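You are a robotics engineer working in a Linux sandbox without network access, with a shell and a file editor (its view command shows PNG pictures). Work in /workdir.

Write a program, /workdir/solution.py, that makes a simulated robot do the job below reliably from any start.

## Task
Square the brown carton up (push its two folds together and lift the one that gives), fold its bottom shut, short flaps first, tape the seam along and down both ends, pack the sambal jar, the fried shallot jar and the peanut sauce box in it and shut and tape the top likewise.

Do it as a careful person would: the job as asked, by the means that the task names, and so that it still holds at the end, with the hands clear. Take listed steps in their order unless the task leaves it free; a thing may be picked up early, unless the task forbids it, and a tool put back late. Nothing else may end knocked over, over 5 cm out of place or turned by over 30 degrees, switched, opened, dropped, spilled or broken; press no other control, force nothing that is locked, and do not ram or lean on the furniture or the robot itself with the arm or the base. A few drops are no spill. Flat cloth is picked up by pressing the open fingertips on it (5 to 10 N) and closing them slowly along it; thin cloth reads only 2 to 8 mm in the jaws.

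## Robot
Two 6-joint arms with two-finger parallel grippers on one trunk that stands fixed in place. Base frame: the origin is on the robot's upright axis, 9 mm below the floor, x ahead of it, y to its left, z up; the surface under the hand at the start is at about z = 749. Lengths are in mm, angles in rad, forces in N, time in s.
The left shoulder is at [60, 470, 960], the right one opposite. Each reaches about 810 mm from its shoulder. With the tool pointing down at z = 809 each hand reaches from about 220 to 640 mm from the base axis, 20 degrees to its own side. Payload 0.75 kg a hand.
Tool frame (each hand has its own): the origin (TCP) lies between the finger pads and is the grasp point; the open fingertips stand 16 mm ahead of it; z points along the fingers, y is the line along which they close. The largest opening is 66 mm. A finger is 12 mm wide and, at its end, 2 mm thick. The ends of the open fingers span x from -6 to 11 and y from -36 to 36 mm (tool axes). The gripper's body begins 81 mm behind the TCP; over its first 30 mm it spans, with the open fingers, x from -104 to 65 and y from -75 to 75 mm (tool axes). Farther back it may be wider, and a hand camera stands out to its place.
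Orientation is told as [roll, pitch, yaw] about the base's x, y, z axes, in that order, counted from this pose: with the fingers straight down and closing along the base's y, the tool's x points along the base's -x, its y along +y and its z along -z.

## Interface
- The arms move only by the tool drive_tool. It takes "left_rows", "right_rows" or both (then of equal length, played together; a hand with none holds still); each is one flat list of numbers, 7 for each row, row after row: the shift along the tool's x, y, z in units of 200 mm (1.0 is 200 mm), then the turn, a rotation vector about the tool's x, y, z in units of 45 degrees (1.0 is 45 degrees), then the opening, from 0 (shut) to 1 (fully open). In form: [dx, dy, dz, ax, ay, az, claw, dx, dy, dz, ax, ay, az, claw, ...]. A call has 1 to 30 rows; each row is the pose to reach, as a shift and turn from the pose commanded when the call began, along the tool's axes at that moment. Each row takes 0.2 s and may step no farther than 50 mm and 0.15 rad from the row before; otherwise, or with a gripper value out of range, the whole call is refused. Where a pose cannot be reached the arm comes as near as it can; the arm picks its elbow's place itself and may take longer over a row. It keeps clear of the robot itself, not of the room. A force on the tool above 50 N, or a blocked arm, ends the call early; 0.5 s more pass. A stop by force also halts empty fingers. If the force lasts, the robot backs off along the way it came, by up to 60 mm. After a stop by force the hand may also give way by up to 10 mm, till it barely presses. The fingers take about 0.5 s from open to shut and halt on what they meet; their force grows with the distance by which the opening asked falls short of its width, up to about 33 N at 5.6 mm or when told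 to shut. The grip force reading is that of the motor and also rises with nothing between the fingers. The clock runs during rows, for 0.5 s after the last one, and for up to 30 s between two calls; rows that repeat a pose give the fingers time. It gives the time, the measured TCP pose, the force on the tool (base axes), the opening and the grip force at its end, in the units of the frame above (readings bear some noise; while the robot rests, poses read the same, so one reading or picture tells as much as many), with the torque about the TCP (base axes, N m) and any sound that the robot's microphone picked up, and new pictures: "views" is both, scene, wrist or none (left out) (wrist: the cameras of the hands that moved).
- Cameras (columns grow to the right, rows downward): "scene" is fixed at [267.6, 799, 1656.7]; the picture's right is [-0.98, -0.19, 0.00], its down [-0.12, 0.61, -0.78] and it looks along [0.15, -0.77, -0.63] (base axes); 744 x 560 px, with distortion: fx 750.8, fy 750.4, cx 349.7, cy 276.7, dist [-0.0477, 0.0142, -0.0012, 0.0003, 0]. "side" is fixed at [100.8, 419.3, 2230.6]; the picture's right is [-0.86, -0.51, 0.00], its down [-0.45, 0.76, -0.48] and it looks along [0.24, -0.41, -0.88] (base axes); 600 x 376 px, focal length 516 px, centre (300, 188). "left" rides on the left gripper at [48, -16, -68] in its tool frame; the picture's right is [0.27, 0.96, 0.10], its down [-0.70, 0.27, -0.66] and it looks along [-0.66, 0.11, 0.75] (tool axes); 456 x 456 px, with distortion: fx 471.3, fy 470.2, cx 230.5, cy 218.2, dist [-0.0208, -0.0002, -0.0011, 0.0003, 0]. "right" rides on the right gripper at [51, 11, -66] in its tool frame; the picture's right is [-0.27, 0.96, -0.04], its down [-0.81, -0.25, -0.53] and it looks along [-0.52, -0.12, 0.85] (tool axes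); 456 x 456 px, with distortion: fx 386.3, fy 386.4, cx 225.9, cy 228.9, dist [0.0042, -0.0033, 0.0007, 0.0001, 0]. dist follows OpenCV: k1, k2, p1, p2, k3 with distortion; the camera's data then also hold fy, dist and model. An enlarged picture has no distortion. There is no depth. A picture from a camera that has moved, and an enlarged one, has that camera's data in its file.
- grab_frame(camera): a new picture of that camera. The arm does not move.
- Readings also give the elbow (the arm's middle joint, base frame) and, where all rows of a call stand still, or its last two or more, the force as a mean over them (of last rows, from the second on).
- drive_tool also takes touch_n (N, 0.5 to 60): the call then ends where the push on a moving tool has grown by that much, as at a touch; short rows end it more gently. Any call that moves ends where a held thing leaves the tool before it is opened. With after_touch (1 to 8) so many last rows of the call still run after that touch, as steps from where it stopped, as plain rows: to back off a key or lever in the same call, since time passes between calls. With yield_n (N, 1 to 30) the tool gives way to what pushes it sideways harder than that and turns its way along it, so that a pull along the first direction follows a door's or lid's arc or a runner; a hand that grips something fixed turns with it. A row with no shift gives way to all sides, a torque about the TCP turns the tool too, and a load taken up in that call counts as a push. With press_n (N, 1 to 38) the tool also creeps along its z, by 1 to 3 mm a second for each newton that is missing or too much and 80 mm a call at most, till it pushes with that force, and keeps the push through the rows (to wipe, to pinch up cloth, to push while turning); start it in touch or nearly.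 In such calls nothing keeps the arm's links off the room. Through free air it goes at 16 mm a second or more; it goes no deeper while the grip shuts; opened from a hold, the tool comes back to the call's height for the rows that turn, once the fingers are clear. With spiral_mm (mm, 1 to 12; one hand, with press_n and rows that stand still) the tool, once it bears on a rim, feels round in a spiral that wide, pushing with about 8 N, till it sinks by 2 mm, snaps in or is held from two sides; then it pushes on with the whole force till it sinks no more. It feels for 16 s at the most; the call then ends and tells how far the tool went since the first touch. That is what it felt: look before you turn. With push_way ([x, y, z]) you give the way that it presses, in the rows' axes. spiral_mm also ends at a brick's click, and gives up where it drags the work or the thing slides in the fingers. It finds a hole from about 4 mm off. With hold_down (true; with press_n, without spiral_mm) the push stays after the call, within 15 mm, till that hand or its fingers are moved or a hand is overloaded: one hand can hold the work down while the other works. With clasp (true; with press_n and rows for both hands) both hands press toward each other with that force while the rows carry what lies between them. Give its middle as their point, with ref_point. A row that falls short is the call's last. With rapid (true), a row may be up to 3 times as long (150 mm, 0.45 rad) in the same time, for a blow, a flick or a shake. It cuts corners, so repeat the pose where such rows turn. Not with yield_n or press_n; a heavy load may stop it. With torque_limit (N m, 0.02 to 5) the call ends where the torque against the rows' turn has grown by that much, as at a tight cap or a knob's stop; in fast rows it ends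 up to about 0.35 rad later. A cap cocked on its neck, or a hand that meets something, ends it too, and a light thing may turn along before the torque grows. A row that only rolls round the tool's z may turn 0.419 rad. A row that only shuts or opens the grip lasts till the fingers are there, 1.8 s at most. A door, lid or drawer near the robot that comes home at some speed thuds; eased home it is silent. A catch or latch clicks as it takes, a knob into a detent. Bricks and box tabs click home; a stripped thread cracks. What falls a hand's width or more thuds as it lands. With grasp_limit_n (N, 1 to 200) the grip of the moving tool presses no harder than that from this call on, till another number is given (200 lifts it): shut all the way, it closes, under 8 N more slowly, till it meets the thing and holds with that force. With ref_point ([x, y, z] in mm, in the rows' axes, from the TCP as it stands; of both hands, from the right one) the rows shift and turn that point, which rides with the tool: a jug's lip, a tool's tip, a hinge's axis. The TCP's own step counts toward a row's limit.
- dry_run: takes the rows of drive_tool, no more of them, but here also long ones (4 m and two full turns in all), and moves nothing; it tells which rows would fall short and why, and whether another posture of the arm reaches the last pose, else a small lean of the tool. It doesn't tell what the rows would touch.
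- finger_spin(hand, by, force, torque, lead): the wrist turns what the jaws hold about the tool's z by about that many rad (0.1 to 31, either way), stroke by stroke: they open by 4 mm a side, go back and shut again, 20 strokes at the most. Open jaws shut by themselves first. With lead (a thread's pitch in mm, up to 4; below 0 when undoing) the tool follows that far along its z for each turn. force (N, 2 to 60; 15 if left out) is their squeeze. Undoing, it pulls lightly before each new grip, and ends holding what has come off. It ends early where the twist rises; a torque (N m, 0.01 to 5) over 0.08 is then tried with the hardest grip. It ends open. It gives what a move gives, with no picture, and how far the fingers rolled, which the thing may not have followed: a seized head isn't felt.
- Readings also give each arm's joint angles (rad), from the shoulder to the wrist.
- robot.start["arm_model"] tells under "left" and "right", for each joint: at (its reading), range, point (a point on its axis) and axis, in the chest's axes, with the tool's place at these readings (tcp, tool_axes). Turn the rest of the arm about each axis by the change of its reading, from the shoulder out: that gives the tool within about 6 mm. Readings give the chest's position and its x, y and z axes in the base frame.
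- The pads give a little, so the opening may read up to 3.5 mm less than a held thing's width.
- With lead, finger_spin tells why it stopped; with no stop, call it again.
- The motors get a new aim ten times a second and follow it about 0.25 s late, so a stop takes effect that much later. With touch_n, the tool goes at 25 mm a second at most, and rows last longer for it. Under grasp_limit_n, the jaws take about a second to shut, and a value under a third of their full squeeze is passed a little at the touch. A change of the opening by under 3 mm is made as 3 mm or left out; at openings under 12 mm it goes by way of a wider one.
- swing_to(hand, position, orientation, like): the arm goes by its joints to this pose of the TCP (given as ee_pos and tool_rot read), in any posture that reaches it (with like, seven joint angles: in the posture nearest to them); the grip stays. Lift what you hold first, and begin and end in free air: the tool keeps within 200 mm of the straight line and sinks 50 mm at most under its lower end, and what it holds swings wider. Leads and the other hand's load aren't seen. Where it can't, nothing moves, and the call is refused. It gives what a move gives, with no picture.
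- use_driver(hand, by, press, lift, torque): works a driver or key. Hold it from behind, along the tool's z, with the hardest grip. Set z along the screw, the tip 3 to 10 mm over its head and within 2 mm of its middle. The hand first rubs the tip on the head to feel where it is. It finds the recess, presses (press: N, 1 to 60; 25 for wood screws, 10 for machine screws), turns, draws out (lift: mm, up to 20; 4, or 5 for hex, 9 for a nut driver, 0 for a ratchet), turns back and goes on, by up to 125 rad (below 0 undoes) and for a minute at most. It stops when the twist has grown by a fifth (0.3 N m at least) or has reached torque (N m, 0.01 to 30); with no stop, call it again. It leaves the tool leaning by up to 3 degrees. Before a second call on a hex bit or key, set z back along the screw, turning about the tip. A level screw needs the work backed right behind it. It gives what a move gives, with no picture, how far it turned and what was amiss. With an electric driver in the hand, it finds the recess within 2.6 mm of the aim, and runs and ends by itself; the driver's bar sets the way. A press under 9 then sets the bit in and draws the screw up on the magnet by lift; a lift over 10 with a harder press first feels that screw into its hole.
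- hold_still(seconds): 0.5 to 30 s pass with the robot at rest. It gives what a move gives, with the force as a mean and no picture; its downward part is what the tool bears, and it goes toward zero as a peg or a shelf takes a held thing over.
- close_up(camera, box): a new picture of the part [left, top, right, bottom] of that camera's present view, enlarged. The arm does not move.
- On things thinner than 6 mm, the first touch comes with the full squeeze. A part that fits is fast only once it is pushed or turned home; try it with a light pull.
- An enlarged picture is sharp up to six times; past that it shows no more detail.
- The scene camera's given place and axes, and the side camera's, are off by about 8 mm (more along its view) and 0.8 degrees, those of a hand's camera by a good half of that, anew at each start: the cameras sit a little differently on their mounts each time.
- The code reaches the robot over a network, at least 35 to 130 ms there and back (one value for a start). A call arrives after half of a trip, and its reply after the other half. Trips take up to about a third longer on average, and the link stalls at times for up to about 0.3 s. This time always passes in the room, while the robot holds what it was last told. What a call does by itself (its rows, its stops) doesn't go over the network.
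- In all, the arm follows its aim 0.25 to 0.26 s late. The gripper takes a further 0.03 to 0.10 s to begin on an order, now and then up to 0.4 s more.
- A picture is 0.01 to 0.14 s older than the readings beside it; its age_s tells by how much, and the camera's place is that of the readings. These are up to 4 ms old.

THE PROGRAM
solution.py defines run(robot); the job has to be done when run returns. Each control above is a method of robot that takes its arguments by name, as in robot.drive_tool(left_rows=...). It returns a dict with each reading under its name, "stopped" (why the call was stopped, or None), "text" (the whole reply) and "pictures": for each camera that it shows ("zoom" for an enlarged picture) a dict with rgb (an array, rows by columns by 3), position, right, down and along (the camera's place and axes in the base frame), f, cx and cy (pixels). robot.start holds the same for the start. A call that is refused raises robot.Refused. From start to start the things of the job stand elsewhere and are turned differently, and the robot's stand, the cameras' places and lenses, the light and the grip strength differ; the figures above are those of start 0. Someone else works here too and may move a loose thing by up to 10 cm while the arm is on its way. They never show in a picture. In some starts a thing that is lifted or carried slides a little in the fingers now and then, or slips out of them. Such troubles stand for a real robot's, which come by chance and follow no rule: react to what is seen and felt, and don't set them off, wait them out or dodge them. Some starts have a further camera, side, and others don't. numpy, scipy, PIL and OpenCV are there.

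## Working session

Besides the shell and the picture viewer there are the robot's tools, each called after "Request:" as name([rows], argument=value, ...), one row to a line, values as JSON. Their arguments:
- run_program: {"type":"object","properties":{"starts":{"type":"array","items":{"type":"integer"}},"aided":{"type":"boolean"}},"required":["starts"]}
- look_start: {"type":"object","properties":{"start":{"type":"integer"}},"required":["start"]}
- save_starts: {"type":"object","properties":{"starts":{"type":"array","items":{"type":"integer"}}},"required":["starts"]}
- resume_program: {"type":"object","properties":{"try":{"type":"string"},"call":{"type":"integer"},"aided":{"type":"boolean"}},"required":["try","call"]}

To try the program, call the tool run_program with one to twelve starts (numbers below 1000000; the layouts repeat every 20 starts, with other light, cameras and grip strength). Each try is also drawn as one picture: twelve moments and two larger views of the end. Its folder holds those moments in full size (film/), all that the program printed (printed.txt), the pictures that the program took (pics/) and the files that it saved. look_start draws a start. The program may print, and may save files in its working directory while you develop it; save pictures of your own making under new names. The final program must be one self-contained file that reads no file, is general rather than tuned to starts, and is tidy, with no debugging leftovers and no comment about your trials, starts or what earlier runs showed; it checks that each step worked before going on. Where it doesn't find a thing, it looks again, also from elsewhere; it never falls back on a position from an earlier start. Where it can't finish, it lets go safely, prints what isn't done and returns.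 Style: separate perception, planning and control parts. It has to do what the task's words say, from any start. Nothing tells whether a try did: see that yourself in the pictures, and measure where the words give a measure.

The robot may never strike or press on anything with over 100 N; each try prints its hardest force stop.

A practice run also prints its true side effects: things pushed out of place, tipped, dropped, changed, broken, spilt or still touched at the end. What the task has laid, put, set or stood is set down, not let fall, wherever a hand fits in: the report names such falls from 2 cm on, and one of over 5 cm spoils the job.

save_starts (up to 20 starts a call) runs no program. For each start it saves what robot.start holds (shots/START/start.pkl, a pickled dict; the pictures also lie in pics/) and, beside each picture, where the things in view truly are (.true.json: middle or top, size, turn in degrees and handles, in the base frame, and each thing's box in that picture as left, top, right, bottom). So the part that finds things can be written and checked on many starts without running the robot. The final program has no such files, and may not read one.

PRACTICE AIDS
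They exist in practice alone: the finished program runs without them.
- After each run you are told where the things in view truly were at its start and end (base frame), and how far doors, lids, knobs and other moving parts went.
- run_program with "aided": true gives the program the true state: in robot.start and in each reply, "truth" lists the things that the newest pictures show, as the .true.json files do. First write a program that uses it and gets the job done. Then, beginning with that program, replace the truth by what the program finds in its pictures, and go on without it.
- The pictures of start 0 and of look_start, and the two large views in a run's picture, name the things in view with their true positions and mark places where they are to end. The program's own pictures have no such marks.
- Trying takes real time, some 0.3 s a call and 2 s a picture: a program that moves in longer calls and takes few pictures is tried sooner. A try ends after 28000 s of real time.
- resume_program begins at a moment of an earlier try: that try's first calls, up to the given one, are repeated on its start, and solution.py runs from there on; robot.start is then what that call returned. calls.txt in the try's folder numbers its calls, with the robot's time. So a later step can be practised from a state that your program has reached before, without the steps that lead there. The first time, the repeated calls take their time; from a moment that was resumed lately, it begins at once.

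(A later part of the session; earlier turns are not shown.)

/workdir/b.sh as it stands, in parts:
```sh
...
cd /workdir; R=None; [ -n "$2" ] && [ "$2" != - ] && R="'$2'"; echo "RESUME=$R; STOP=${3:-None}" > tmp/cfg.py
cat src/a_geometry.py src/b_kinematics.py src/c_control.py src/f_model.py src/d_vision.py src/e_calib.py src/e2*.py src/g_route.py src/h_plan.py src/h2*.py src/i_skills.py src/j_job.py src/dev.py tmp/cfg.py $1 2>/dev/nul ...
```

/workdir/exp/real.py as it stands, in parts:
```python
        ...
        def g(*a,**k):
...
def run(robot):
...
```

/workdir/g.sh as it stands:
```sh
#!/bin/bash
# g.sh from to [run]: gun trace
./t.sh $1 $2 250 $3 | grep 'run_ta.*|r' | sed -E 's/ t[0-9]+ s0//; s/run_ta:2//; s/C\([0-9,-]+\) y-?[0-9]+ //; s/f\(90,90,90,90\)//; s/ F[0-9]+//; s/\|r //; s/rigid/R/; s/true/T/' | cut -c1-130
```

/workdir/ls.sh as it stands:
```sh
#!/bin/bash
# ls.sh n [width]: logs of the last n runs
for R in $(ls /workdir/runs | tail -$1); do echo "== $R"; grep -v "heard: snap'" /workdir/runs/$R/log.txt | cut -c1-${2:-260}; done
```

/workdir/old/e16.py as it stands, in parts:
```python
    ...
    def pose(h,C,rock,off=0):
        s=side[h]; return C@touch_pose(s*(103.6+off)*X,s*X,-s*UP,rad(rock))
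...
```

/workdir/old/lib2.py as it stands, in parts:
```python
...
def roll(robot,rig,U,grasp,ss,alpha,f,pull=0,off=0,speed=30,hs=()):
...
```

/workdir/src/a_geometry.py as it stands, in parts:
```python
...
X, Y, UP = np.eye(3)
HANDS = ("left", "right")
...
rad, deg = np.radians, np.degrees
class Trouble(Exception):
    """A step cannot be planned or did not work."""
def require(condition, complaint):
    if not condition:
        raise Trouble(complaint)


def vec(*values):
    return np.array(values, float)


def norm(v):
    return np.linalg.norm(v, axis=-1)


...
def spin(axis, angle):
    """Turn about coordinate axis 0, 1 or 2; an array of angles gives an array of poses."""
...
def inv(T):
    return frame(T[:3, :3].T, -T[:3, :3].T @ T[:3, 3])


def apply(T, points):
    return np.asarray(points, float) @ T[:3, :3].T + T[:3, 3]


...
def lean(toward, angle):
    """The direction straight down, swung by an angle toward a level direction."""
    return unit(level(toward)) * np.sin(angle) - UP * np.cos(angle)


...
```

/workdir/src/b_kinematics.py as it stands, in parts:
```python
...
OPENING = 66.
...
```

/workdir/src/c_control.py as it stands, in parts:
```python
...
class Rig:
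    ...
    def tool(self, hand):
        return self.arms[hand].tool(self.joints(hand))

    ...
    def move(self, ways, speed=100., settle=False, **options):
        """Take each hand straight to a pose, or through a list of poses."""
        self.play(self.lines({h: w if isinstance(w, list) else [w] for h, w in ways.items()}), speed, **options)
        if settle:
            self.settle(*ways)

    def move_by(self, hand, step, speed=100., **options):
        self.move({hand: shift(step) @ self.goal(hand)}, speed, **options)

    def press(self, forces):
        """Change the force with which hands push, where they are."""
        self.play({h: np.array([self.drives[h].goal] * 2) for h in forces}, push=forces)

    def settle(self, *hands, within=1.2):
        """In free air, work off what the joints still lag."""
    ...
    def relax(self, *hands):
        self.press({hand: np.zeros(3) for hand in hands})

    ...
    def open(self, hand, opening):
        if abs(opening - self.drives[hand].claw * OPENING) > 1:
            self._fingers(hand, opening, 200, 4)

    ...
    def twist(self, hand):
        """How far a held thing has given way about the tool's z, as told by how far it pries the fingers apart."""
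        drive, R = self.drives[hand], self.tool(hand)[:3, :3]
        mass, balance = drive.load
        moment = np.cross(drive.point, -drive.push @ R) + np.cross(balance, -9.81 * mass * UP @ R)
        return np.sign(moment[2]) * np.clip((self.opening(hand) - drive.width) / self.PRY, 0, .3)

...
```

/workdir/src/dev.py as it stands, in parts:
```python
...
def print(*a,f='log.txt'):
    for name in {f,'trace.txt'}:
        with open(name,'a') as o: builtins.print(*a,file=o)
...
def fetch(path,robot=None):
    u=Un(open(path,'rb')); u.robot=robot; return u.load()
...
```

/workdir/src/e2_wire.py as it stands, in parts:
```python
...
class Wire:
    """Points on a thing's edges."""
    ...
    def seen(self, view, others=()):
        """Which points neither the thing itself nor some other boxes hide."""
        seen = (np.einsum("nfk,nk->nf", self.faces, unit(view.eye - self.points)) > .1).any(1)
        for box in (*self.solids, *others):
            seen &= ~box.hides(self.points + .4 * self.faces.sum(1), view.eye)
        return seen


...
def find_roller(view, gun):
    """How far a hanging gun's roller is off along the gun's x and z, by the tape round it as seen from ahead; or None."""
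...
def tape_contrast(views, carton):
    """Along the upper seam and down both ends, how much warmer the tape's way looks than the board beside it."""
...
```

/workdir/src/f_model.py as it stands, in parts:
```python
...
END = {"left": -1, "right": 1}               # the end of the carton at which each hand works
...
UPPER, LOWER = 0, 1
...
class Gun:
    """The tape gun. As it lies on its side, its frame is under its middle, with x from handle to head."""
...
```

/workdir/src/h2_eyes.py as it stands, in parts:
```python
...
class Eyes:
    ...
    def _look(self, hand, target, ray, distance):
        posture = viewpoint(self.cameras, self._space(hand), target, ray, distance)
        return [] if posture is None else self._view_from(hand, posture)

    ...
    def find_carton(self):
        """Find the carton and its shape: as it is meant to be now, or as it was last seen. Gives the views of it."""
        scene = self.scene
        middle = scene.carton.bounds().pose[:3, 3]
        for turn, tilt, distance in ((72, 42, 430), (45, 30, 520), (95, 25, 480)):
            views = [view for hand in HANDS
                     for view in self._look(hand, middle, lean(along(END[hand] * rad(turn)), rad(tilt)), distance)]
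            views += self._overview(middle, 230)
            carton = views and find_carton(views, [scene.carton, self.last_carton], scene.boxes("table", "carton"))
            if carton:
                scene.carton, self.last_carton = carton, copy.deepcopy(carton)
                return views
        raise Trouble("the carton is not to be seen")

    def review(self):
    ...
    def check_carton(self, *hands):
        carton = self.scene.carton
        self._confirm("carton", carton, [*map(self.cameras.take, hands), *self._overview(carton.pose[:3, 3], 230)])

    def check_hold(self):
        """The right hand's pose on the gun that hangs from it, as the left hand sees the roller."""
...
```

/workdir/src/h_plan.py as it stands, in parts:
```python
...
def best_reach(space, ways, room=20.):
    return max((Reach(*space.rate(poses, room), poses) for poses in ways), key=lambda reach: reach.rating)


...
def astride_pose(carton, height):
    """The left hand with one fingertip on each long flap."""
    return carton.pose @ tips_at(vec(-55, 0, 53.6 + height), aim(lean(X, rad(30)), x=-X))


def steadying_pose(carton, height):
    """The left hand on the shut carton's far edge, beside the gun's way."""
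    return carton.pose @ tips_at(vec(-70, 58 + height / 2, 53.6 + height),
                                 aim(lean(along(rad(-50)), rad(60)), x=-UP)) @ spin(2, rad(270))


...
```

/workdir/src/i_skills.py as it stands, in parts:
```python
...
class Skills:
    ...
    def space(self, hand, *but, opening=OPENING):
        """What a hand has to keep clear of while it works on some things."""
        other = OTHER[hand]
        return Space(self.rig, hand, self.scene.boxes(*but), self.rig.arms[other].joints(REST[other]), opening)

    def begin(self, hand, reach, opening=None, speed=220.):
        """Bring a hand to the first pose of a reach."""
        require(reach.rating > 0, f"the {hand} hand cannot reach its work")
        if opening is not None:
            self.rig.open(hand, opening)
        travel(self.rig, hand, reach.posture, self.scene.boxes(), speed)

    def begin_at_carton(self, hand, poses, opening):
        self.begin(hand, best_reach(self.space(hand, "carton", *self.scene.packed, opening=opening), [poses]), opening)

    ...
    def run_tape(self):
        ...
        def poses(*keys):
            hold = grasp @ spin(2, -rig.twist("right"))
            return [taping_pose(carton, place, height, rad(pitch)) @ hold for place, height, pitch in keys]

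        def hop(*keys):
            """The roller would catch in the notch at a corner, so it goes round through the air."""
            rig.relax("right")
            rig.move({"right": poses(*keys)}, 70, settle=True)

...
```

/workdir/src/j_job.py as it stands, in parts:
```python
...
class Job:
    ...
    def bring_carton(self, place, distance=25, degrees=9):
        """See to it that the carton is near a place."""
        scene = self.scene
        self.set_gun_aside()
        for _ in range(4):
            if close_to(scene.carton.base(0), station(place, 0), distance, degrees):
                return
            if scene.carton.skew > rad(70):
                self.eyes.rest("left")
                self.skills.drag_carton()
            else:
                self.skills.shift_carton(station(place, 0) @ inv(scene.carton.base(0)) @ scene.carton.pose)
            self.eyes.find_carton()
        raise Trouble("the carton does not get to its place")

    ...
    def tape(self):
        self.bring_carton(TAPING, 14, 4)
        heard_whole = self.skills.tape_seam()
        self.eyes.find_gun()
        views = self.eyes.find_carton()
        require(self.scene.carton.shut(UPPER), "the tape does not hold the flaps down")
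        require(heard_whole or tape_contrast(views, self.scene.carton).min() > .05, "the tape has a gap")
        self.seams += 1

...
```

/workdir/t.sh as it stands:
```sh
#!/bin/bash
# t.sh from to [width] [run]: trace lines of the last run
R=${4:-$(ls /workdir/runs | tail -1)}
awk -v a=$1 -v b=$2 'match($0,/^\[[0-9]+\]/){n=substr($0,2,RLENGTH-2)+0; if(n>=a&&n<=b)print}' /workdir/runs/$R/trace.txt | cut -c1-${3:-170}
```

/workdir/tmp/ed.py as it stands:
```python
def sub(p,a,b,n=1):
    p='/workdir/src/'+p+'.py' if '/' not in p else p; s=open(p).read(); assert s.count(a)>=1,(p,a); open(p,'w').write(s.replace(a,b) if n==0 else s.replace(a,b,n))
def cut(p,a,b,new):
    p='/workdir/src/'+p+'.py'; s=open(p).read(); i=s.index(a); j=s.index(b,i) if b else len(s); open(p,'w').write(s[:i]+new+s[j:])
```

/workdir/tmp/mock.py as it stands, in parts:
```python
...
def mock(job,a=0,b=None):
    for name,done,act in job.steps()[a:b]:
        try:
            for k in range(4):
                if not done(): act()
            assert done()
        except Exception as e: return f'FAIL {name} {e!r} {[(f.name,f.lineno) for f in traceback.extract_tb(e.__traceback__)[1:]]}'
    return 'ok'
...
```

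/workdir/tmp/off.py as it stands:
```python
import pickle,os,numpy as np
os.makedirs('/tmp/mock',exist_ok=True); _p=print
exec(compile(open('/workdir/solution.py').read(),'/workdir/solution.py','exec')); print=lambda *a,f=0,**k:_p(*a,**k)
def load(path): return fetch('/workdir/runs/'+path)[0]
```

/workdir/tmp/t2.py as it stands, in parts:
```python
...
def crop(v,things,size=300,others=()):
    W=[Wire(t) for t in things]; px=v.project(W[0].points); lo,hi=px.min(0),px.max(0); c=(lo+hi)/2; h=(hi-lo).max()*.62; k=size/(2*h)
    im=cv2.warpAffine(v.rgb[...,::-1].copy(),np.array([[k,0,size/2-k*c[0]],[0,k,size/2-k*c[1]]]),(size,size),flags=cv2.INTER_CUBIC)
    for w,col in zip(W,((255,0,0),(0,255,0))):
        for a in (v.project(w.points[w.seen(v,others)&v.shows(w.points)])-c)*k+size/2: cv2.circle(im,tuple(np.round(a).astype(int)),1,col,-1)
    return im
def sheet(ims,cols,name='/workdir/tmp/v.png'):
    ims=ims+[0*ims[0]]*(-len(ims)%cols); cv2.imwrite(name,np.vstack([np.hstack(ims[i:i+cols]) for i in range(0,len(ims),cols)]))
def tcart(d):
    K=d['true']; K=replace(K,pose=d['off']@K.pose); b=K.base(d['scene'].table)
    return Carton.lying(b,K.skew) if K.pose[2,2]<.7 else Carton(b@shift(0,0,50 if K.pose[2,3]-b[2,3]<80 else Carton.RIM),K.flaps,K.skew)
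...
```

```bash
cd /workdir && ./ls.sh 1 200; grep roller runs/$(ls runs | tail -1)/see.txt; ./g.sh 318 420 | sed -E 's/ +/ /g'
```

```text
== 059_start9
283-400 tape 233s C(426,-66,859) y-54 t0 s0 f(90,90,90,90)  rips 16 snaps 1
  [327] roller [-2.  0. -4.] (-3,0,2)
[325] 477 e(2,-1,-4) p(0,0,0) o22 tw0 R(133,6,62) T(133,4,65) tw(0,1) 
[326] 478 e(0,0,-1) p(0,0,0) o22 tw0 R(132,5,65) T(132,3,68) tw(0,1) 
[328] 480 e(0,1,-1) p(0,0,0) o22 tw0 R(131,1,4) T(131,1,7) tw(0,2) 
[329] 480 e(0,0,1) p(0,0,0) o22 tw0 R(131,2,7) T(131,2,10) tw(0,1) 
[330] 480 e(0,1,-1) p(0,0,0) o22 tw0 R(130,2,5) T(130,2,7) tw(0,1) 
[331] 480 e(0,-1,0) p(0,0,0) o22 tw0 R(132,2,6) T(131,1,9) tw(0,1) 
[332] 481 e(1,-3,-1) p(0,0,0) o22 tw0 R(118,1,4) T(118,0,7) tw(0,1) 
[333] 481 e(-2,2,-2) p(-2,4,0) o22 tw-0 R(112,0,4) T(115,-2,7) tw(1,1) 
[334] 481 e(-2,3,-3) p(-2,4,0) o22 tw-1 R(110,-1,4) T(116,-1,5) tw(2,1) 
[335] 481 e(-4,5,-2) p(-2,4,0) o22 tw-2 R(103,-2,7) T(116,-3,8) tw(4,1) 
[336] 481 e(-5,7,0) p(-2,5,0) o23 tw-5 R(96,-1,5) T(115,-1,5) tw(6,1) rip
[337] 481 e(-5,6,-2) p(-2,5,0) o23 tw-6 R(89,-3,22) T(114,-4,21) tw(8,1) rip
[338] 481 e(-5,6,-3) p(-2,5,0) o24 tw-8 R(84,-3,40) T(114,-3,38) tw(9,1) rip
[339] 482 e(0,0,0) p(0,0,0) o23 tw5 R(96,1,42) T(114,1,40) tw(5,1) 
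[340] 482 e(0,-1,-2) p(0,0,0) o22 tw0 R(109,-1,68) T(110,-1,66) tw(0,1) 
[341] 482 e(1,0,-1) p(0,0,0) o22 tw0 R(108,2,69) T(109,0,67) tw(0,1) 
[342] 482 e(1,-1,2) p(0,0,0) o22 tw0 R(108,2,71) T(109,2,70) tw(0,1) 
[343] 482 e(0,1,-1) p(0,0,0) o22 tw0 R(108,2,68) T(109,1,68) tw(1,1) 
[344] 482 e(0,1,1) p(0,0,0) o22 tw0 R(107,2,70) T(107,1,69) tw(0,1) 
[345] 483 e(-1,1,4) p(0,0,0) o22 tw0 R(90,2,63) T(90,0,62) tw(0,1) 
[346] 483 e(-1,1,4) p(0,0,-7) o22 tw0 R(89,3,63) T(88,1,63) tw(0,1) rip
[347] 483 e(3,-3,4) p(0,0,-7) o22 tw0 R(74,4,63) T(74,1,62) tw(0,1) rip
[348] 483 e(4,-3,4) p(0,0,-7) o22 tw0 R(56,5,63) T(58,4,62) tw(1,1) rip
[349] 483 e(4,-3,4) p(0,0,-7) o22 tw0 R(36,5,63) T(37,3,62) tw(0,1) rip
[350] 483 e(3,-2,4) p(0,0,-7) o22 tw0 R(15,4,63) T(14,4,62) tw(0,1) rip
[358] 490 e(4,-2,4) p(0,0,-7) o22 tw0 R(-5,5,63) T(-5,3,62) tw(0,1) rip
[359] 490 e(4,-2,4) p(0,0,-7) o22 tw0 R(-5,5,63) T(-5,3,62) tw(0,1) 
[360] 490 e(3,-2,4) p(0,0,-7) o22 tw0 R(-27,5,63) T(-26,4,62) tw(0,1) rip
[361] 490 e(5,-2,4) p(0,0,-7) o22 tw0 R(-46,5,63) T(-46,4,62) tw(0,1) rip
[362] 490 e(4,-2,4) p(0,0,-7) o22 tw0 R(-66,5,63) T(-66,3,62) tw(0,0) rip
[363] 490 e(4,-2,4) p(0,0,-7) o22 tw0 R(-85,5,63) T(-85,4,62) tw(0,1) rip
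[364] 491 e(3,-1,3) p(0,0,0) o22 tw0 R(-87,4,63) T(-87,4,62) tw(0,1) 
[365] 491 e(0,0,-4) p(0,0,0) o22 tw0 R(-122,0,38) T(-120,-2,40) tw(1,0) 
[366] 491 e(0,0,1) p(0,0,0) o22 tw0 R(-123,1,42) T(-123,0,42) tw(0,1) 
[367] 492 e(-3,2,1) p(0,0,0) o22 tw0 R(-117,-1,41) T(-118,0,40) tw(-1,1) 
[368] 492 e(10,-5,0) p(2,-4,0) o23 tw5 R(-105,5,42) T(-117,4,28) tw(-6,1) 
[369] 492 e(10,-5,2) p(2,-4,0) o25 tw11 R(-94,4,56) T(-118,3,26) tw(-12,0) rip
[370] 492 e(10,-5,-3) p(2,-4,0) o27 tw17 R(-84,4,50) T(-117,6,4) tw(-18,1) rip
[371] 492 e(5,-2,-1) p(2,-4,0) o27 tw17 R(-86,3,49) T(-118,6,-4) tw(-20,1) 
[372] 492 e(5,-2,-1) p(2,-4,0) o28 tw17 R(-85,3,50) T(-118,6,-4) tw(-20,1) 
[373] 492 e(5,-3,-1) p(2,-5,0) o28 tw17 R(-84,2,48) T(-118,7,-8) tw(-20,1) 
[374] 492 e(9,-6,-4) p(2,-5,0) o28 tw17 R(-86,1,51) T(-117,8,-3) tw(-20,1) 
[375] 492 e(8,-5,-1) p(3,-5,0) o28 tw17 R(-87,2,48) T(-119,9,-9) tw(-21,1) 
[376] 492 e(9,-6,-2) p(3,-6,0) o28 tw17 R(-86,2,55) T(-119,8,0) tw(-20,1) 
[377] 492 e(9,-5,-3) p(3,-6,0) o28 tw17 R(-86,3,44) T(-120,9,-13) tw(-21,0) 
[378] 492 e(10,-7,-2) p(3,-6,0) o28 tw17 R(-86,2,50) T(-118,8,-5) tw(-20,1) 
[379] 495 e(10,-6,-3) p(2,-4,0) o28 tw17 R(-78,2,47) T(-120,10,-5) tw(-21,1) snap
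[380] 498 e(4,-1,-3) p(0,0,0) o28 tw17 R(-90,3,36) T(-141,13,-4) tw(-20,1) 
[381] 499 e(0,1,-3) p(0,0,0) o27 tw17 R(-106,4,148) T(-157,14,119) tw(-18,1) 
```

```bash
cd /workdir && for r in 059_start9 051_start11 053_start11; do echo == $r; grep -E "^\[.*(rip|snap)" runs/$r/trace.txt | sed -E 's/^(\[[0-9]+\]).* y(-?[0-9]+) .*rigid(\([0-9,-]+\))/\1y\2 R\3/; s/true/T/; s/ +/ /g' | tr '\n' ';'; echo; done; echo == 056; ./t.sh 376 900 300 056_start9 | grep -E "(rip|snap)" | sed -E 's/^(\[[0-9]+\]).*true(\([0-9,-]+\)) tw\([0-9,-]+\)/\1\2/; s/ rip/r/; s/ +/ /g' | cut -c1-40 | tr '\n' ' '; echo; ./t.sh 364 381 60 | cut -d' ' -f1,3,4 | tr '\n' ' '; cat > tmp/a3.py <<'EOF'
exec(open('/workdir/tmp/t2.py').read())
d=fetch(sorted(glob.glob(f'/workdir/runs/{sys.argv[1]}/see*_carton.pkl'))[int(sys.argv[2]) if len(sys.argv)>2 else -1]); K=tcart(d)
W0=Wire.seen; Wire.seen=lambda s,*a:np.zeros(len(s.points),bool)
sheet([crop(v,[K],380) for v in d['views']],4); print(tape_contrast(d['views'],K).round(2).tolist())
EOF
python3 tmp/a3.py 059_start9
```

```text
== 059_start9
[313] grip_g:2393 C(408,-61,859) y-64 t0 s0 f(87,51,87,51) |r e(1,-1,1) p(0,0,0) o44 ;[314] grip_g:2393 C(408,-61,859) y-64 t0 s0 f(87,51,87,51) |r e(0,-1,1) p(0,0,0) o44 ;[315] grip_g:2394 C(408,-61,859) y-64 t0 s0 f(87,51,87,51) |r e(0,0,0) p(0,0,0) o44 ;[317] grip_g:2398 C(408,-61,859) y-64 t0 s0 f(87,51,87,51) |r e(0,0,0) p(0,0,0) o44 ;[318] grip_g:2399 C(408,-61,859) y-64 t0 s0 f(87,51,87,51) |r e(0,0,0) p(0,0,0) o22 ;[336]y-64 R(96,-1,5) T(115,-1,5) tw(6,1) rip;[337]y-64 R(89,-3,22) T(114,-4,21) tw(8,1) rip;[338]y-64 R(84,-3,40) T(114,-3,38) tw(9,1) rip;[346]y-64 R(89,3,63) T(88,1,63) tw(0,1) rip;[347]y-64 R(74,4,63) T(74,1,62) tw(0,1) rip;[348]y-64 R(56,5,63) T(58,4,62) tw(1,1) rip;[349]y-64 R(36,5,63) T(37,3,62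) tw(0,1) rip;[350]y-64 R(15,4,63) T(14,4,62) tw(0,1) rip;[351]y-64 R(14,4,63) T(14,5,62) tw(0,1) rip;[358]y-64 R(-5,5,63) T(-5,3,62) tw(0,1) rip;[360]y-64 R(-27,5,63) T(-26,4,62) tw(0,1) rip;[361]y-64 R(-46,5,63) T(-46,4,62) tw(0,1) rip;[362]y-64 R(-66,5,63) T(-66,3,62) tw(0,0) rip;[363]y-64 R(-85,5,63) T(-85,4,62) tw(0,1) rip;[369]y-64 R(-94,4,56) T(-118,3,26) tw(-12,0) rip;[370]y-64 R(-84,4,50) T(-117,6,4) tw(-18,1) rip;[379]y-54 R(-78,2,47) T(-120,10,-5) tw(-21,1) snap;
== 051_start11
[263] grip_g:1676 C(420,-55,867) y-63 t0 s0 f(87,51,87,51) |r e(1,1,0) p(0,0,0) o44 ;[264] grip_g:1676 C(420,-55,867) y-63 t0 s0 f(87,51,87,51) |r e(-1,-1,-1) p(0,0,0) o44 ;[265] grip_g:1677 C(420,-55,867) y-63 t0 s0 f(87,51,87,51) |r e(0,1,0) p(0,0,0) o44 ;[267] grip_g:1679 C(420,-55,867) y-63 t0 s0 f(87,51,87,51) |r e(1,2,0) p(0,0,0) o44 ;[268] grip_g:1680 C(420,-55,867) y-63 t0 s0 f(87,51,87,51) |r e(0,2,-1) p(0,0,0) o22 ;[278]y-63 R(113,-3,1) T(114,-3,2) tw(1,0) rip;[279]y-63 R(109,-4,24) T(116,-3,24) tw(3,0) rip;[280]y-63 R(99,-3,56) T(106,-2,57) tw(3,0) rip;[283]y-63 R(103,-6,45) T(116,-7,45) tw(5,0) rip;[284]y-63 R(13,-3,55) T(61,1,62) tw(16,1) rip, rip;[294]y-63 R(-36,0,54) T(11,3,61) tw(15,1) rip, rip;[295]y-63 R(-89,-1,52) T(-42,2,62) tw(15,1) rip, rip;[301]y-63 R(-113,0,58) T(-111,2,54) tw(-1,1) snap, rip;[310]y-61 R(-100,11,34) T(-117,-4,25) tw(-5,-5) snap, rip, snap;[311]y-61 R(-117,8,23) T(-119,-1,20) tw(0,-3) rip, snap;
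== 053_start11
[527] grip_g:1707 C(419,-53,798) y-64 t0 s0 f(87,50,87,48) |r e(0,2,0) p(0,0,0) o44 ;[528] grip_g:1707 C(419,-53,798) y-64 t0 s0 f(87,50,87,48) |r e(-1,0,0) p(0,0,0) o44 ;[529] grip_g:1708 C(419,-53,798) y-64 t0 s0 f(87,50,87,48) |r e(0,0,-1) p(0,0,0) o44 ;[531] grip_g:1710 C(419,-53,798) y-64 t0 s0 f(87,50,87,48) |r e(1,0,0) p(0,0,0) o44 ;[532] grip_g:1711 C(419,-53,798) y-64 t0 s0 f(87,50,87,48) |r e(1,0,0) p(0,0,0) o22 ;[541]y-64 R(110,-1,0) T(114,1,1) tw(1,1) rip;[542]y-64 R(105,-2,18) T(114,1,19) tw(3,1) rip;[544]y-64 R(105,-4,39) T(115,-2,39) tw(4,1) rip;[551]y-64 R(89,0,62) T(89,2,62) tw(0,0) rip;[552]y-64 R(73,0,61) T(71,1,62) tw(0,0) rip;[553]y-64 R(53,1,62) T(50,5,62) tw(0,1) rip;[554]y-64 R(33,1,61) T(31,3,62) tw(0,0) rip;[555]y-64 R(10,2,62) T(9,3,62) tw(0,0) rip;[562]y-64 R(-10,1,62) T(-12,2,62) tw(0,0) rip;[563]y-64 R(-29,1,62) T(-31,3,63) tw(0,0) rip;[564]y-64 R(-49,1,62) T(-49,3,62) tw(0,1) rip;[565]y-64 R(-69,0,62) T(-72,2,62) tw(0,0) rip;[566]y-64 R(-90,0,62) T(-93,1,63) tw(0,0) rip;[574]y-64 R(-108,1,45) T(-117,2,36) tw(-3,0) rip;[575]y-64 R(-106,0,27) T(-117,3,16) tw(-4,0) rip;[576]y-64 R(-106,2,11) T(-117,2,-1) tw(-5,0) rip;[578]y-64 R(-102,2,10) T(-119,5,1) tw(-6,1) snap;
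== 056
[378](-183,6,117) snap [413] grip_g:2362 C(415,-57,859) y-64 t0 [414] grip_g:2362 C(415,-57,859) y-64 t0 [416] grip_g:2367 C(415,-57,859) y-64 t0 [417] grip_g:2368 C(415,-57,859) y-64 t0 [436](116,9,10)r [439](109,8,56)r [446](89,12,64)r [447](72,12,63)r [448](54,14,63)r [449](33,12,63)r [450](12,12,63)r [457](-9,12,63)r [458](-28,13,63)r [459](-50,15,63)r [460](-71,14,62)r [461](-89,16,63)r [479](-186,7,118) snap [515] grip_g:2362 C(417,-61,859) y-64 t0 [516] grip_g:2362 C(417,-61,859) y-64 t0 [518] grip_g:2367 C(417,-61,859) y-64 t0 [519] grip_g:2368 C(417,-61,859) y-64 t0 [535](116,9,9)r [536](114,8,25)r [537](116,8,44)r [550](3,18,64) snap [567](-117,7,47)r [587](-186,7,112) snap [623] grip_g:2362 C(418,-64,859) y-64 t0 [624] grip_g:2362 C(418,-64,859) y-64 t0 [626] grip_g:2367 C(418,-64,859) y-64 t0 [627] grip_g:2368 C(418,-64,859) y-64 t0 [644](115,6,13)r [646](105,5,56)r, rip [659](62,6,62)r [660](43,6,62)r [661](21,6,62)r [662](1,9,62)r [669](-7,7,62)r [670](-29,8,63)r [671](-49,8,62)r [672](-71,8,62)r [673](-89,9,62)r [685](-118,14,9) snap,r [694](-185,6,118) snap [730] grip_g:2362 C(420,-66,859) y-63 t0 [731] grip_g:2362 C(420,-66,859) y-63 t0 [732] grip_g:2363 C(420,-66,859) y-63 t0 [734] grip_g:2367 C(420,-66,859) y-63 t0 [735] grip_g:2368 C(420,-66,859) y-63 t0 [755](116,10,12)r [757](111,9,55)r [769](82,13,63)r [770](62,13,63)r [771](42,13,63)r [772](21,13,63)r [773](1,13,63)r [783](-8,12,63)r [784](-28,13,63)r [785](-51,13,63)r [786](-70,15,63)r [787](-89,13,63)r [806](-181,5,116) snap [845] grip_g:2362 C(420,-69,859) y-63 t0 [846] grip_g:2362 C(420,-69,859) y-63 t0 [848] grip_g:2367 C(420,-69,859) y-63 t0 [849] grip_g:2368 C(420,-69,859) y-63 t0 [870](115,11,8)r [873](112,10,53)r [878](88,13,63)r [879](74,13,63)r [899](-39,17,63) snap 
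[364] C(408,-61,859) y-64 [365] C(408,-61,859) y-64 [366] C(408,-61,859) y-64 [367] C(408,-61,859) y-64 [368] C(408,-61,859) y-64 [369] C(408,-61,859) y-64 [370] C(408,-61,859) y-64 [371] C(416,-64,859) y-60 [372] C(416,-64,859) y-60 [373] C(416,-64,859) y-60 [374] C(426,-65,859) y-54 [375] C(426,-66,859) y-54 [376] C(426,-66,859) y-54 [377] C(426,-66,859) y-54 [378] C(426,-66,859) y-54 [379] C(426,-66,859) y-54 [380] C(426,-66,859) y-54 [381] C(426,-66,859) y-54 [0.5400000214576721, 0.5899999737739563, 0.6200000047683716, 0.699999988079071, 0.7400000095367432, 0.7900000214576721, 0.8100000023841858, 0.8299999833106995, 0.8899999856948853, 0.8999999761581421, 0.8100000023841858, 0.7900000214576721, 0.8799999952316284, 0.0, 0.0, 0.0]
```

View /workdir/tmp/v.png

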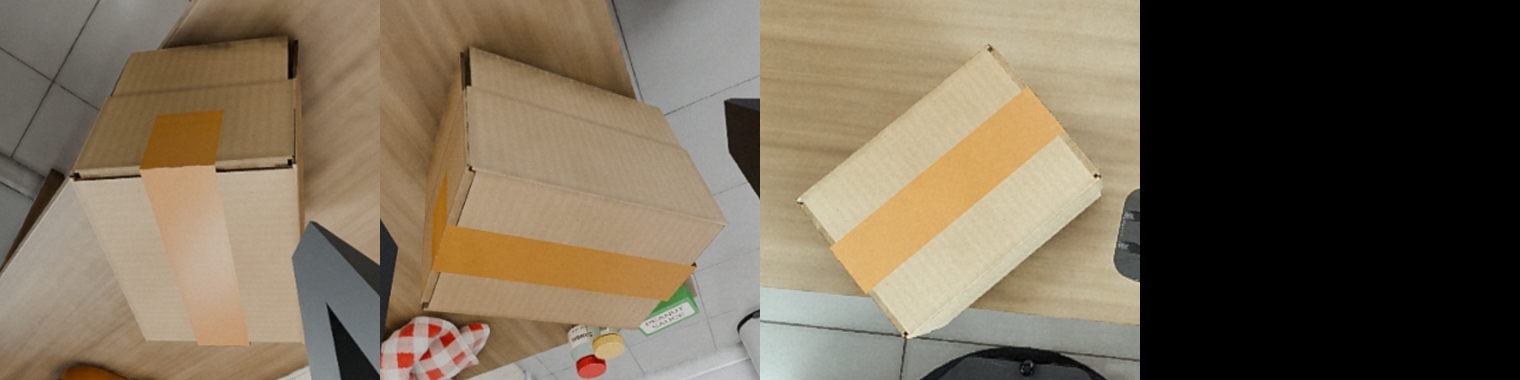

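```bash
cd /workdir
cat > tmp/e1.py <<'EOF'
exec(open('/workdir/tmp/ed.py').read())
cut('i_skills','''        def hop(*keys):''',None,'''        def roller():
            gun = rig.tool("right") @ spin(2, rig.twist("right")) @ inv(grasp)
            return apply(inv(carton.pose) @ gun, Gun.ROLLER)[[0, 2]]

        def hop(*keys):
            """The roller would catch in the notch at a corner, so it goes round through the air."""
            rig.move({"right": poses(keys[0])}, 40, push={"right": 0 * UP})
            rig.move({"right": poses(*keys[1:])}, 70, settle=True)

        def lay(first, last, toward, force):
            """Roll from key to key; more slowly and harder where no tape is heard to come off the roll. Tells whether it did."""
            first, way = vec(*first), np.subtract(last, first)
            span, gone, misses, rips = norm(way[:2]), 0, 0, rig.sounds.count("rip")
            rig.move({"right": poses(first)}, 30)
            while misses < 8:
                rig.move({"right": poses(first + way * gone / span)}, 30, push={"right": force * toward})
                gone = max(gone, (roller() - first[:2]) @ way[:2] / span)
                if rig.sounds.count("rip") == rips:
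                    gone, misses, force = gone + 1.5, misses + 1, force + .4
                elif gone > span - 7:
                    return True
                else:
                    gone, misses, rips = min(gone + 20, span), 0, rig.sounds.count("rip")
            return False

        rig.sounds = ""
        self.begin_at_carton("left", [astride_pose(carton, 55), astride_pose(carton, 0)], OPENING)
        rig.settle("left")
        self.eyes.check_carton("left")
        rig.move({"left": astride_pose(carton, 0)}, 40, push={"left": -14 * UP})
        carton.flaps[UPPER] = np.pi / 2
        way = poses((wall + 15, top + 5, -8), (wall + 15, 0, -8), (0, top, -8), (-wall, top, -57), (-wall, 3, -57))
        self.begin("right", best_reach(self.space("right", "carton", *scene.packed, opening=22), [way]), speed=150)
        rig.settle("right")
        grasp = self.eyes.check_hold()
        rig.move({"right": poses((wall + 15, 0, -8))}, 70, settle=True)
        require(lay((wall, 0, -8), (wall, 39, -8), -length, 4), "the tape does not take on the right end")
        hop((wall + 10, 42, -8), (wall + 6, top, -8), (wall - 5, top + 12, -4), (92, top + 11, -4))
        require(lay((92, top, -4), (10, top, -7), -UP, 7), "the tape does not take on the seam")
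        rig.move({"left": astride_pose(carton, 12)}, 30, push={"left": 0 * UP})
        rig.move_by("left", 60 * UP - 40 * length)
        self.begin_at_carton("left", [steadying_pose(carton, 33), steadying_pose(carton, 0)], 0)
        rig.settle("left")
        rig.move({"left": steadying_pose(carton, 0)}, 40)
        rig.press({"left": -15 * UP})
        require(lay((-10, top, -7), (-96, top, -10), -UP, 7), "the tape does not take on the seam")
        hop((-94, top + 13, -10), (-105, top + 15, -55), (-wall - 10, top + 6, -57), (-wall - 10, 43, -57))
        whole = lay((-wall, 43, -57), (-wall, 0, -57), length, 4)
        cuts, height = rig.sounds.count("snap"), roller()[1]
        for step, pitch in enumerate((-48, -41, -34, -27, -20)):
            rig.move({"right": poses((-wall, height - step, pitch))}, 30, push={"right": 4 * length})
            if rig.sounds.count("snap") > cuts:
                break
        rig.move({"right": poses((-wall - 14, height, -35))}, 30, push={"right": 0 * UP})
        rig.move({"right": poses((-wall - 30, 130, -25))})
        rig.relax("left")
        rig.move({"left": steadying_pose(carton, 70)})
        return whole and not cuts
''')
open('/workdir/src/h2_eyes.py','a').write('''
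    def check_tape(self):
        """Whether tape is seen all along the upper seam and down both ends."""
        carton = self.scene.carton
        middle, length = carton.pose[:3, 3], carton.pose[:3, 0]
        views = [view for hand in HANDS for view in self._look(hand, middle, lean(-END[hand] * length, rad(45)), 420)]
        return np.min(tape_contrast(views, carton)) > .1
''')
sub('j_job','views = self.eyes.find_carton()','self.eyes.find_carton()')
sub('j_job','tape_contrast(views, self.scene.carton).min() > .05','self.eyes.check_tape()')
sub('h2_eyes',' or as it was last seen. Gives the views of it."""',' or as it was last seen."""')
sub('h2_eyes','''                return views
        raise Trouble("the carton is not''','''                return
        raise Trouble("the carton is not''')
EOF
python3 tmp/e1.py; for s in 1 14; do grep -v "heard" runs/056_start$s/log.txt | tail -n +6 | cut -c1-200; grep -E "find_carton" runs/056_start$s/see.txt | tail -4; done; ./t.sh 199 300 250 056_start1 | sed -E 's/fold_f:2//; s/ +/ /g' | grep -v "p(0,0,0) o[0-9]* *$" | head -32 | cut -c1-130;  ./t.sh 240 300 60 056_start1 | cut -d' ' -f1,3- | cut -d'|' -f1 | uniq -f1 | head
```

```text
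  @489 [('bring_carton', 2563), ('shift_carton', 2264), ('clasp_carton', 2247)] C(496,0,849) y-123 t0 s-2 f(83,42,88,0)
Trying to fold its bottom shut: the left hand cannot reach its work
199-512 fold its bottom shut FAILED Trouble('the sambal jar or the fried shallot jar is not to be seen') [('review', 2052), ('find_goods', 2006), ('find_jars', 2018), ('_search', 1950), ('require', 28
  [411] find_carton lrci list 0.62 ['e(-1,0,0) y-0 s-0 f(0,0,0,1)'] 11s
  [435] find_carton lrci list 0.56 ['e(0,0,0) y-0 s-0 f(0,-3,0,0)'] 8s
  [489] find_carton lrci list 0.62 ['e(0,0,0) y-0 s0 f(0,0,0,0)'] 10s
  [496] find_carton lrci list 0.64 ['e(0,0,0) y-0 s0 f(0,0,0,0)'] 7s
  @694 [('find_carton', 2048)] C(350,-149,1102) y-98 t28 s0 f(86,40,86,48)
Trying to fold its bottom shut: the carton is not to be seen
240-713 fold its bottom shut FAILED Trouble('the carton is not to be seen') [('review', 2051), ('find_carton', 2048)] C(350,-148,1101) y-98 t28 s0 f(86,40,86,48)
  [694] find_carton lrci list 0.09 ['NONE'] 11s
  [701] find_carton lrci list 0.09 ['NONE'] 11s
  [707] find_carton lrci list 0.06 ['NONE'] 10s
  [713] find_carton lrci list 0.07 ['NONE'] 11s
[210] 311 C(422,18,849) y-89 t0 s1 f(22,0,20,0) |l e(-1,-1,0) p(0,-3,-1) o66 |r e(-1,1,-2) p(0,3,-1) o66 
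[211] 312 C(423,18,849) y-89 t0 s1 f(46,0,48,0) |l e(-1,-2,2) p(0,-3,-4) o66 |r e(0,0,1) p(0,3,-4) o66 
[212] 313 C(422,18,849) y-89 t0 s1 f(99,0,99,0) |l e(1,0,-1) p(0,1,-9) o66 |r e(-1,1,-3) p(0,-1,-9) o66 
[213] 314 C(424,18,849) y-89 t0 s1 f(94,7,94,0) |l e(-1,0,2) p(0,0,-10) o66 |r e(-1,0,1) p(0,0,-10) o66 
[214] 315 C(417,20,849) y-88 t0 s3 f(94,28,94,0) |l e(0,0,1) p(0,0,-11) o55 |r e(2,0,0) p(0,0,-11) o56 
[215] 316 C(413,20,849) y-88 t0 s3 f(96,49,96,0) |l e(-2,-3,0) p(0,0,-11) o42 |r e(0,1,-1) p(0,0,-11) o41 
[216] 319 C(413,19,849) y-88 t0 s3 f(96,49,96,0) |r e(0,1,-1) p(0,0,-14) o42 
[217] 320 C(412,19,849) y-88 t0 s3 f(96,48,95,0) |l e(-3,-2,1) p(0,0,-5) o60 
[224] 321 C(424,15,849) y-92 t0 s2 f(97,50,85,8) |l e(-3,-2,-1) p(3,0,-1) o0 
[225] 321 C(430,13,849) y-94 t0 s2 f(96,50,85,15) |l e(-5,-3,0) p(3,0,-2) o0 
[226] 321 C(445,13,849) y-103 t0 s2 f(96,54,86,12) |l e(-7,-2,-3) p(2,0,-2) o0 
[227] 321 C(454,12,849) y-107 t0 s2 f(97,56,86,11) |l e(-12,-3,-7) p(1,0,-3) o0 
[228] 321 C(459,9,849) y-108 t0 s2 f(97,57,86,8) |l e(-17,-6,-6) p(1,0,-3) o0 
[229] 321 C(461,8,849) y-109 t0 s2 f(97,57,86,2) |l e(-19,-7,-7) p(0,0,-3) o0 
[230] 321 C(461,8,849) y-109 t0 s2 f(97,57,86,2) |l e(-19,-6,-8) p(0,0,-11) o0 
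[231] 323 C(461,8,849) y-109 t0 s2 f(88,44,84,2) |r e(8,-7,5) p(0,0,-5) o58 
[238] 325 C(471,5,849) y-108 t0 s2 f(87,28,80,2) |r e(-10,6,-2) p(-2,0,-2) o0 
[239] 325 C(471,5,850) y-108 t0 s2 f(87,28,80,2) |r e(-4,4,5) p(-1,0,-3) o0 
[240] 325 C(470,4,850) y-108 t1 s2 f(88,31,81,2) |r e(0,4,15) p(-1,0,-3) o0 
[241] 325 C(475,5,849) y-108 t0 s3 f(88,40,82,0) |r e(0,8,22) p(0,0,-3) o0 
[242] 325 C(483,1,848) y-106 t1 s3 f(89,64,87,0) |r e(-9,7,-3) p(0,0,-11) o0 
[243] 326 C(484,1,849) y-106 t1 s3 f(92,66,87,0) 
[266] clasp_:2251 C(486,4,849) y-103 t0 s2 f(88,33,81,0) |l e(1,1,4) p(-2,-8,0) o60 |r e(6,0,1) p(2,8,0) o60 
[267] clasp_:2252 C(484,2,862) y-103 t1 s2 f(87,29,81,0) |l e(0,1,-1) p(-2,-8,0) o60 |r e(4,0,1) p(2,8,0) o60 
[268] clasp_:2253 C(420,18,861) y-87 t1 s2 f(87,29,81,0) |l e(-2,-1,-1) p(0,-8,0) o60 |r e(2,0,-1) p(0,8,0) o60 
[269] clasp_:2254 C(418,17,850) y-86 t0 s2 f(87,29,81,0) |l e(-3,-2,3) p(0,-8,0) o60 |r e(1,-1,2) p(0,8,0) o60 
[287] 311 C(419,17,849) y-86 t0 s2 f(87,29,81,0) |l e(-10,-10,-1) p(0,-3,-1) o66 |r e(-13,12,-1) p(0,3,-1) o66 
[288] 312 C(419,17,849) y-86 t0 s2 f(87,29,81,0) |l e(-10,-7,-6) p(0,-3,-4) o66 |r e(-10,8,-6) p(0,3,-4) o66 
[289] 313 C(420,17,849) y-86 t0 s2 f(99,30,99,0) |l e(-2,-2,-1) p(0,1,-9) o66 |r e(-3,3,-3) p(0,-1,-9) o65 
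[290] 314 C(422,17,849) y-86 t0 s2 f(94,30,94,0) |l e(-3,-2,2) p(0,0,-10) o65 |r e(-4,1,0) p(0,0,-10) o65 
[291] 315 C(424,18,849) y-86 t0 s2 f(95,41,94,0) |l e(-2,-2,1) p(0,0,-11) o56 |r e(-2,1,0) p(0,0,-11) o56 
[292] 316 C(422,18,849) y-86 t0 s2 f(96,59,96,0) |l e(-4,-3,0) p(0,0,-11) o42 |r e(-2,3,-2) p(0,0,-11) o41 
[240] C(470,4,850) y-108 t1 s2 f(88,31,81,2) 
[241] C(475,5,849) y-108 t0 s3 f(88,40,82,0) 
[242] C(483,1,848) y-106 t1 s3 f(89,64,87,0) 
[243] C(484,1,849) y-106 t1 s3 f(92,66,87,0) 
[244] C(483,0,849) y-105 t0 s3 f(88,36,82,0) 
[246] y-105 t0 s3 f(88,36,82,0) 
[254] C(483,0,849) y-105 t0 s3 f(88,36,82,0) 
[265] C(485,4,849) y-104 t0 s3 f(88,35,82,0) 
[266] C(486,4,849) y-103 t0 s2 f(88,33,81,0) 
[267] C(484,2,862) y-103 t1 s2 f(87,29,81,0) 
```

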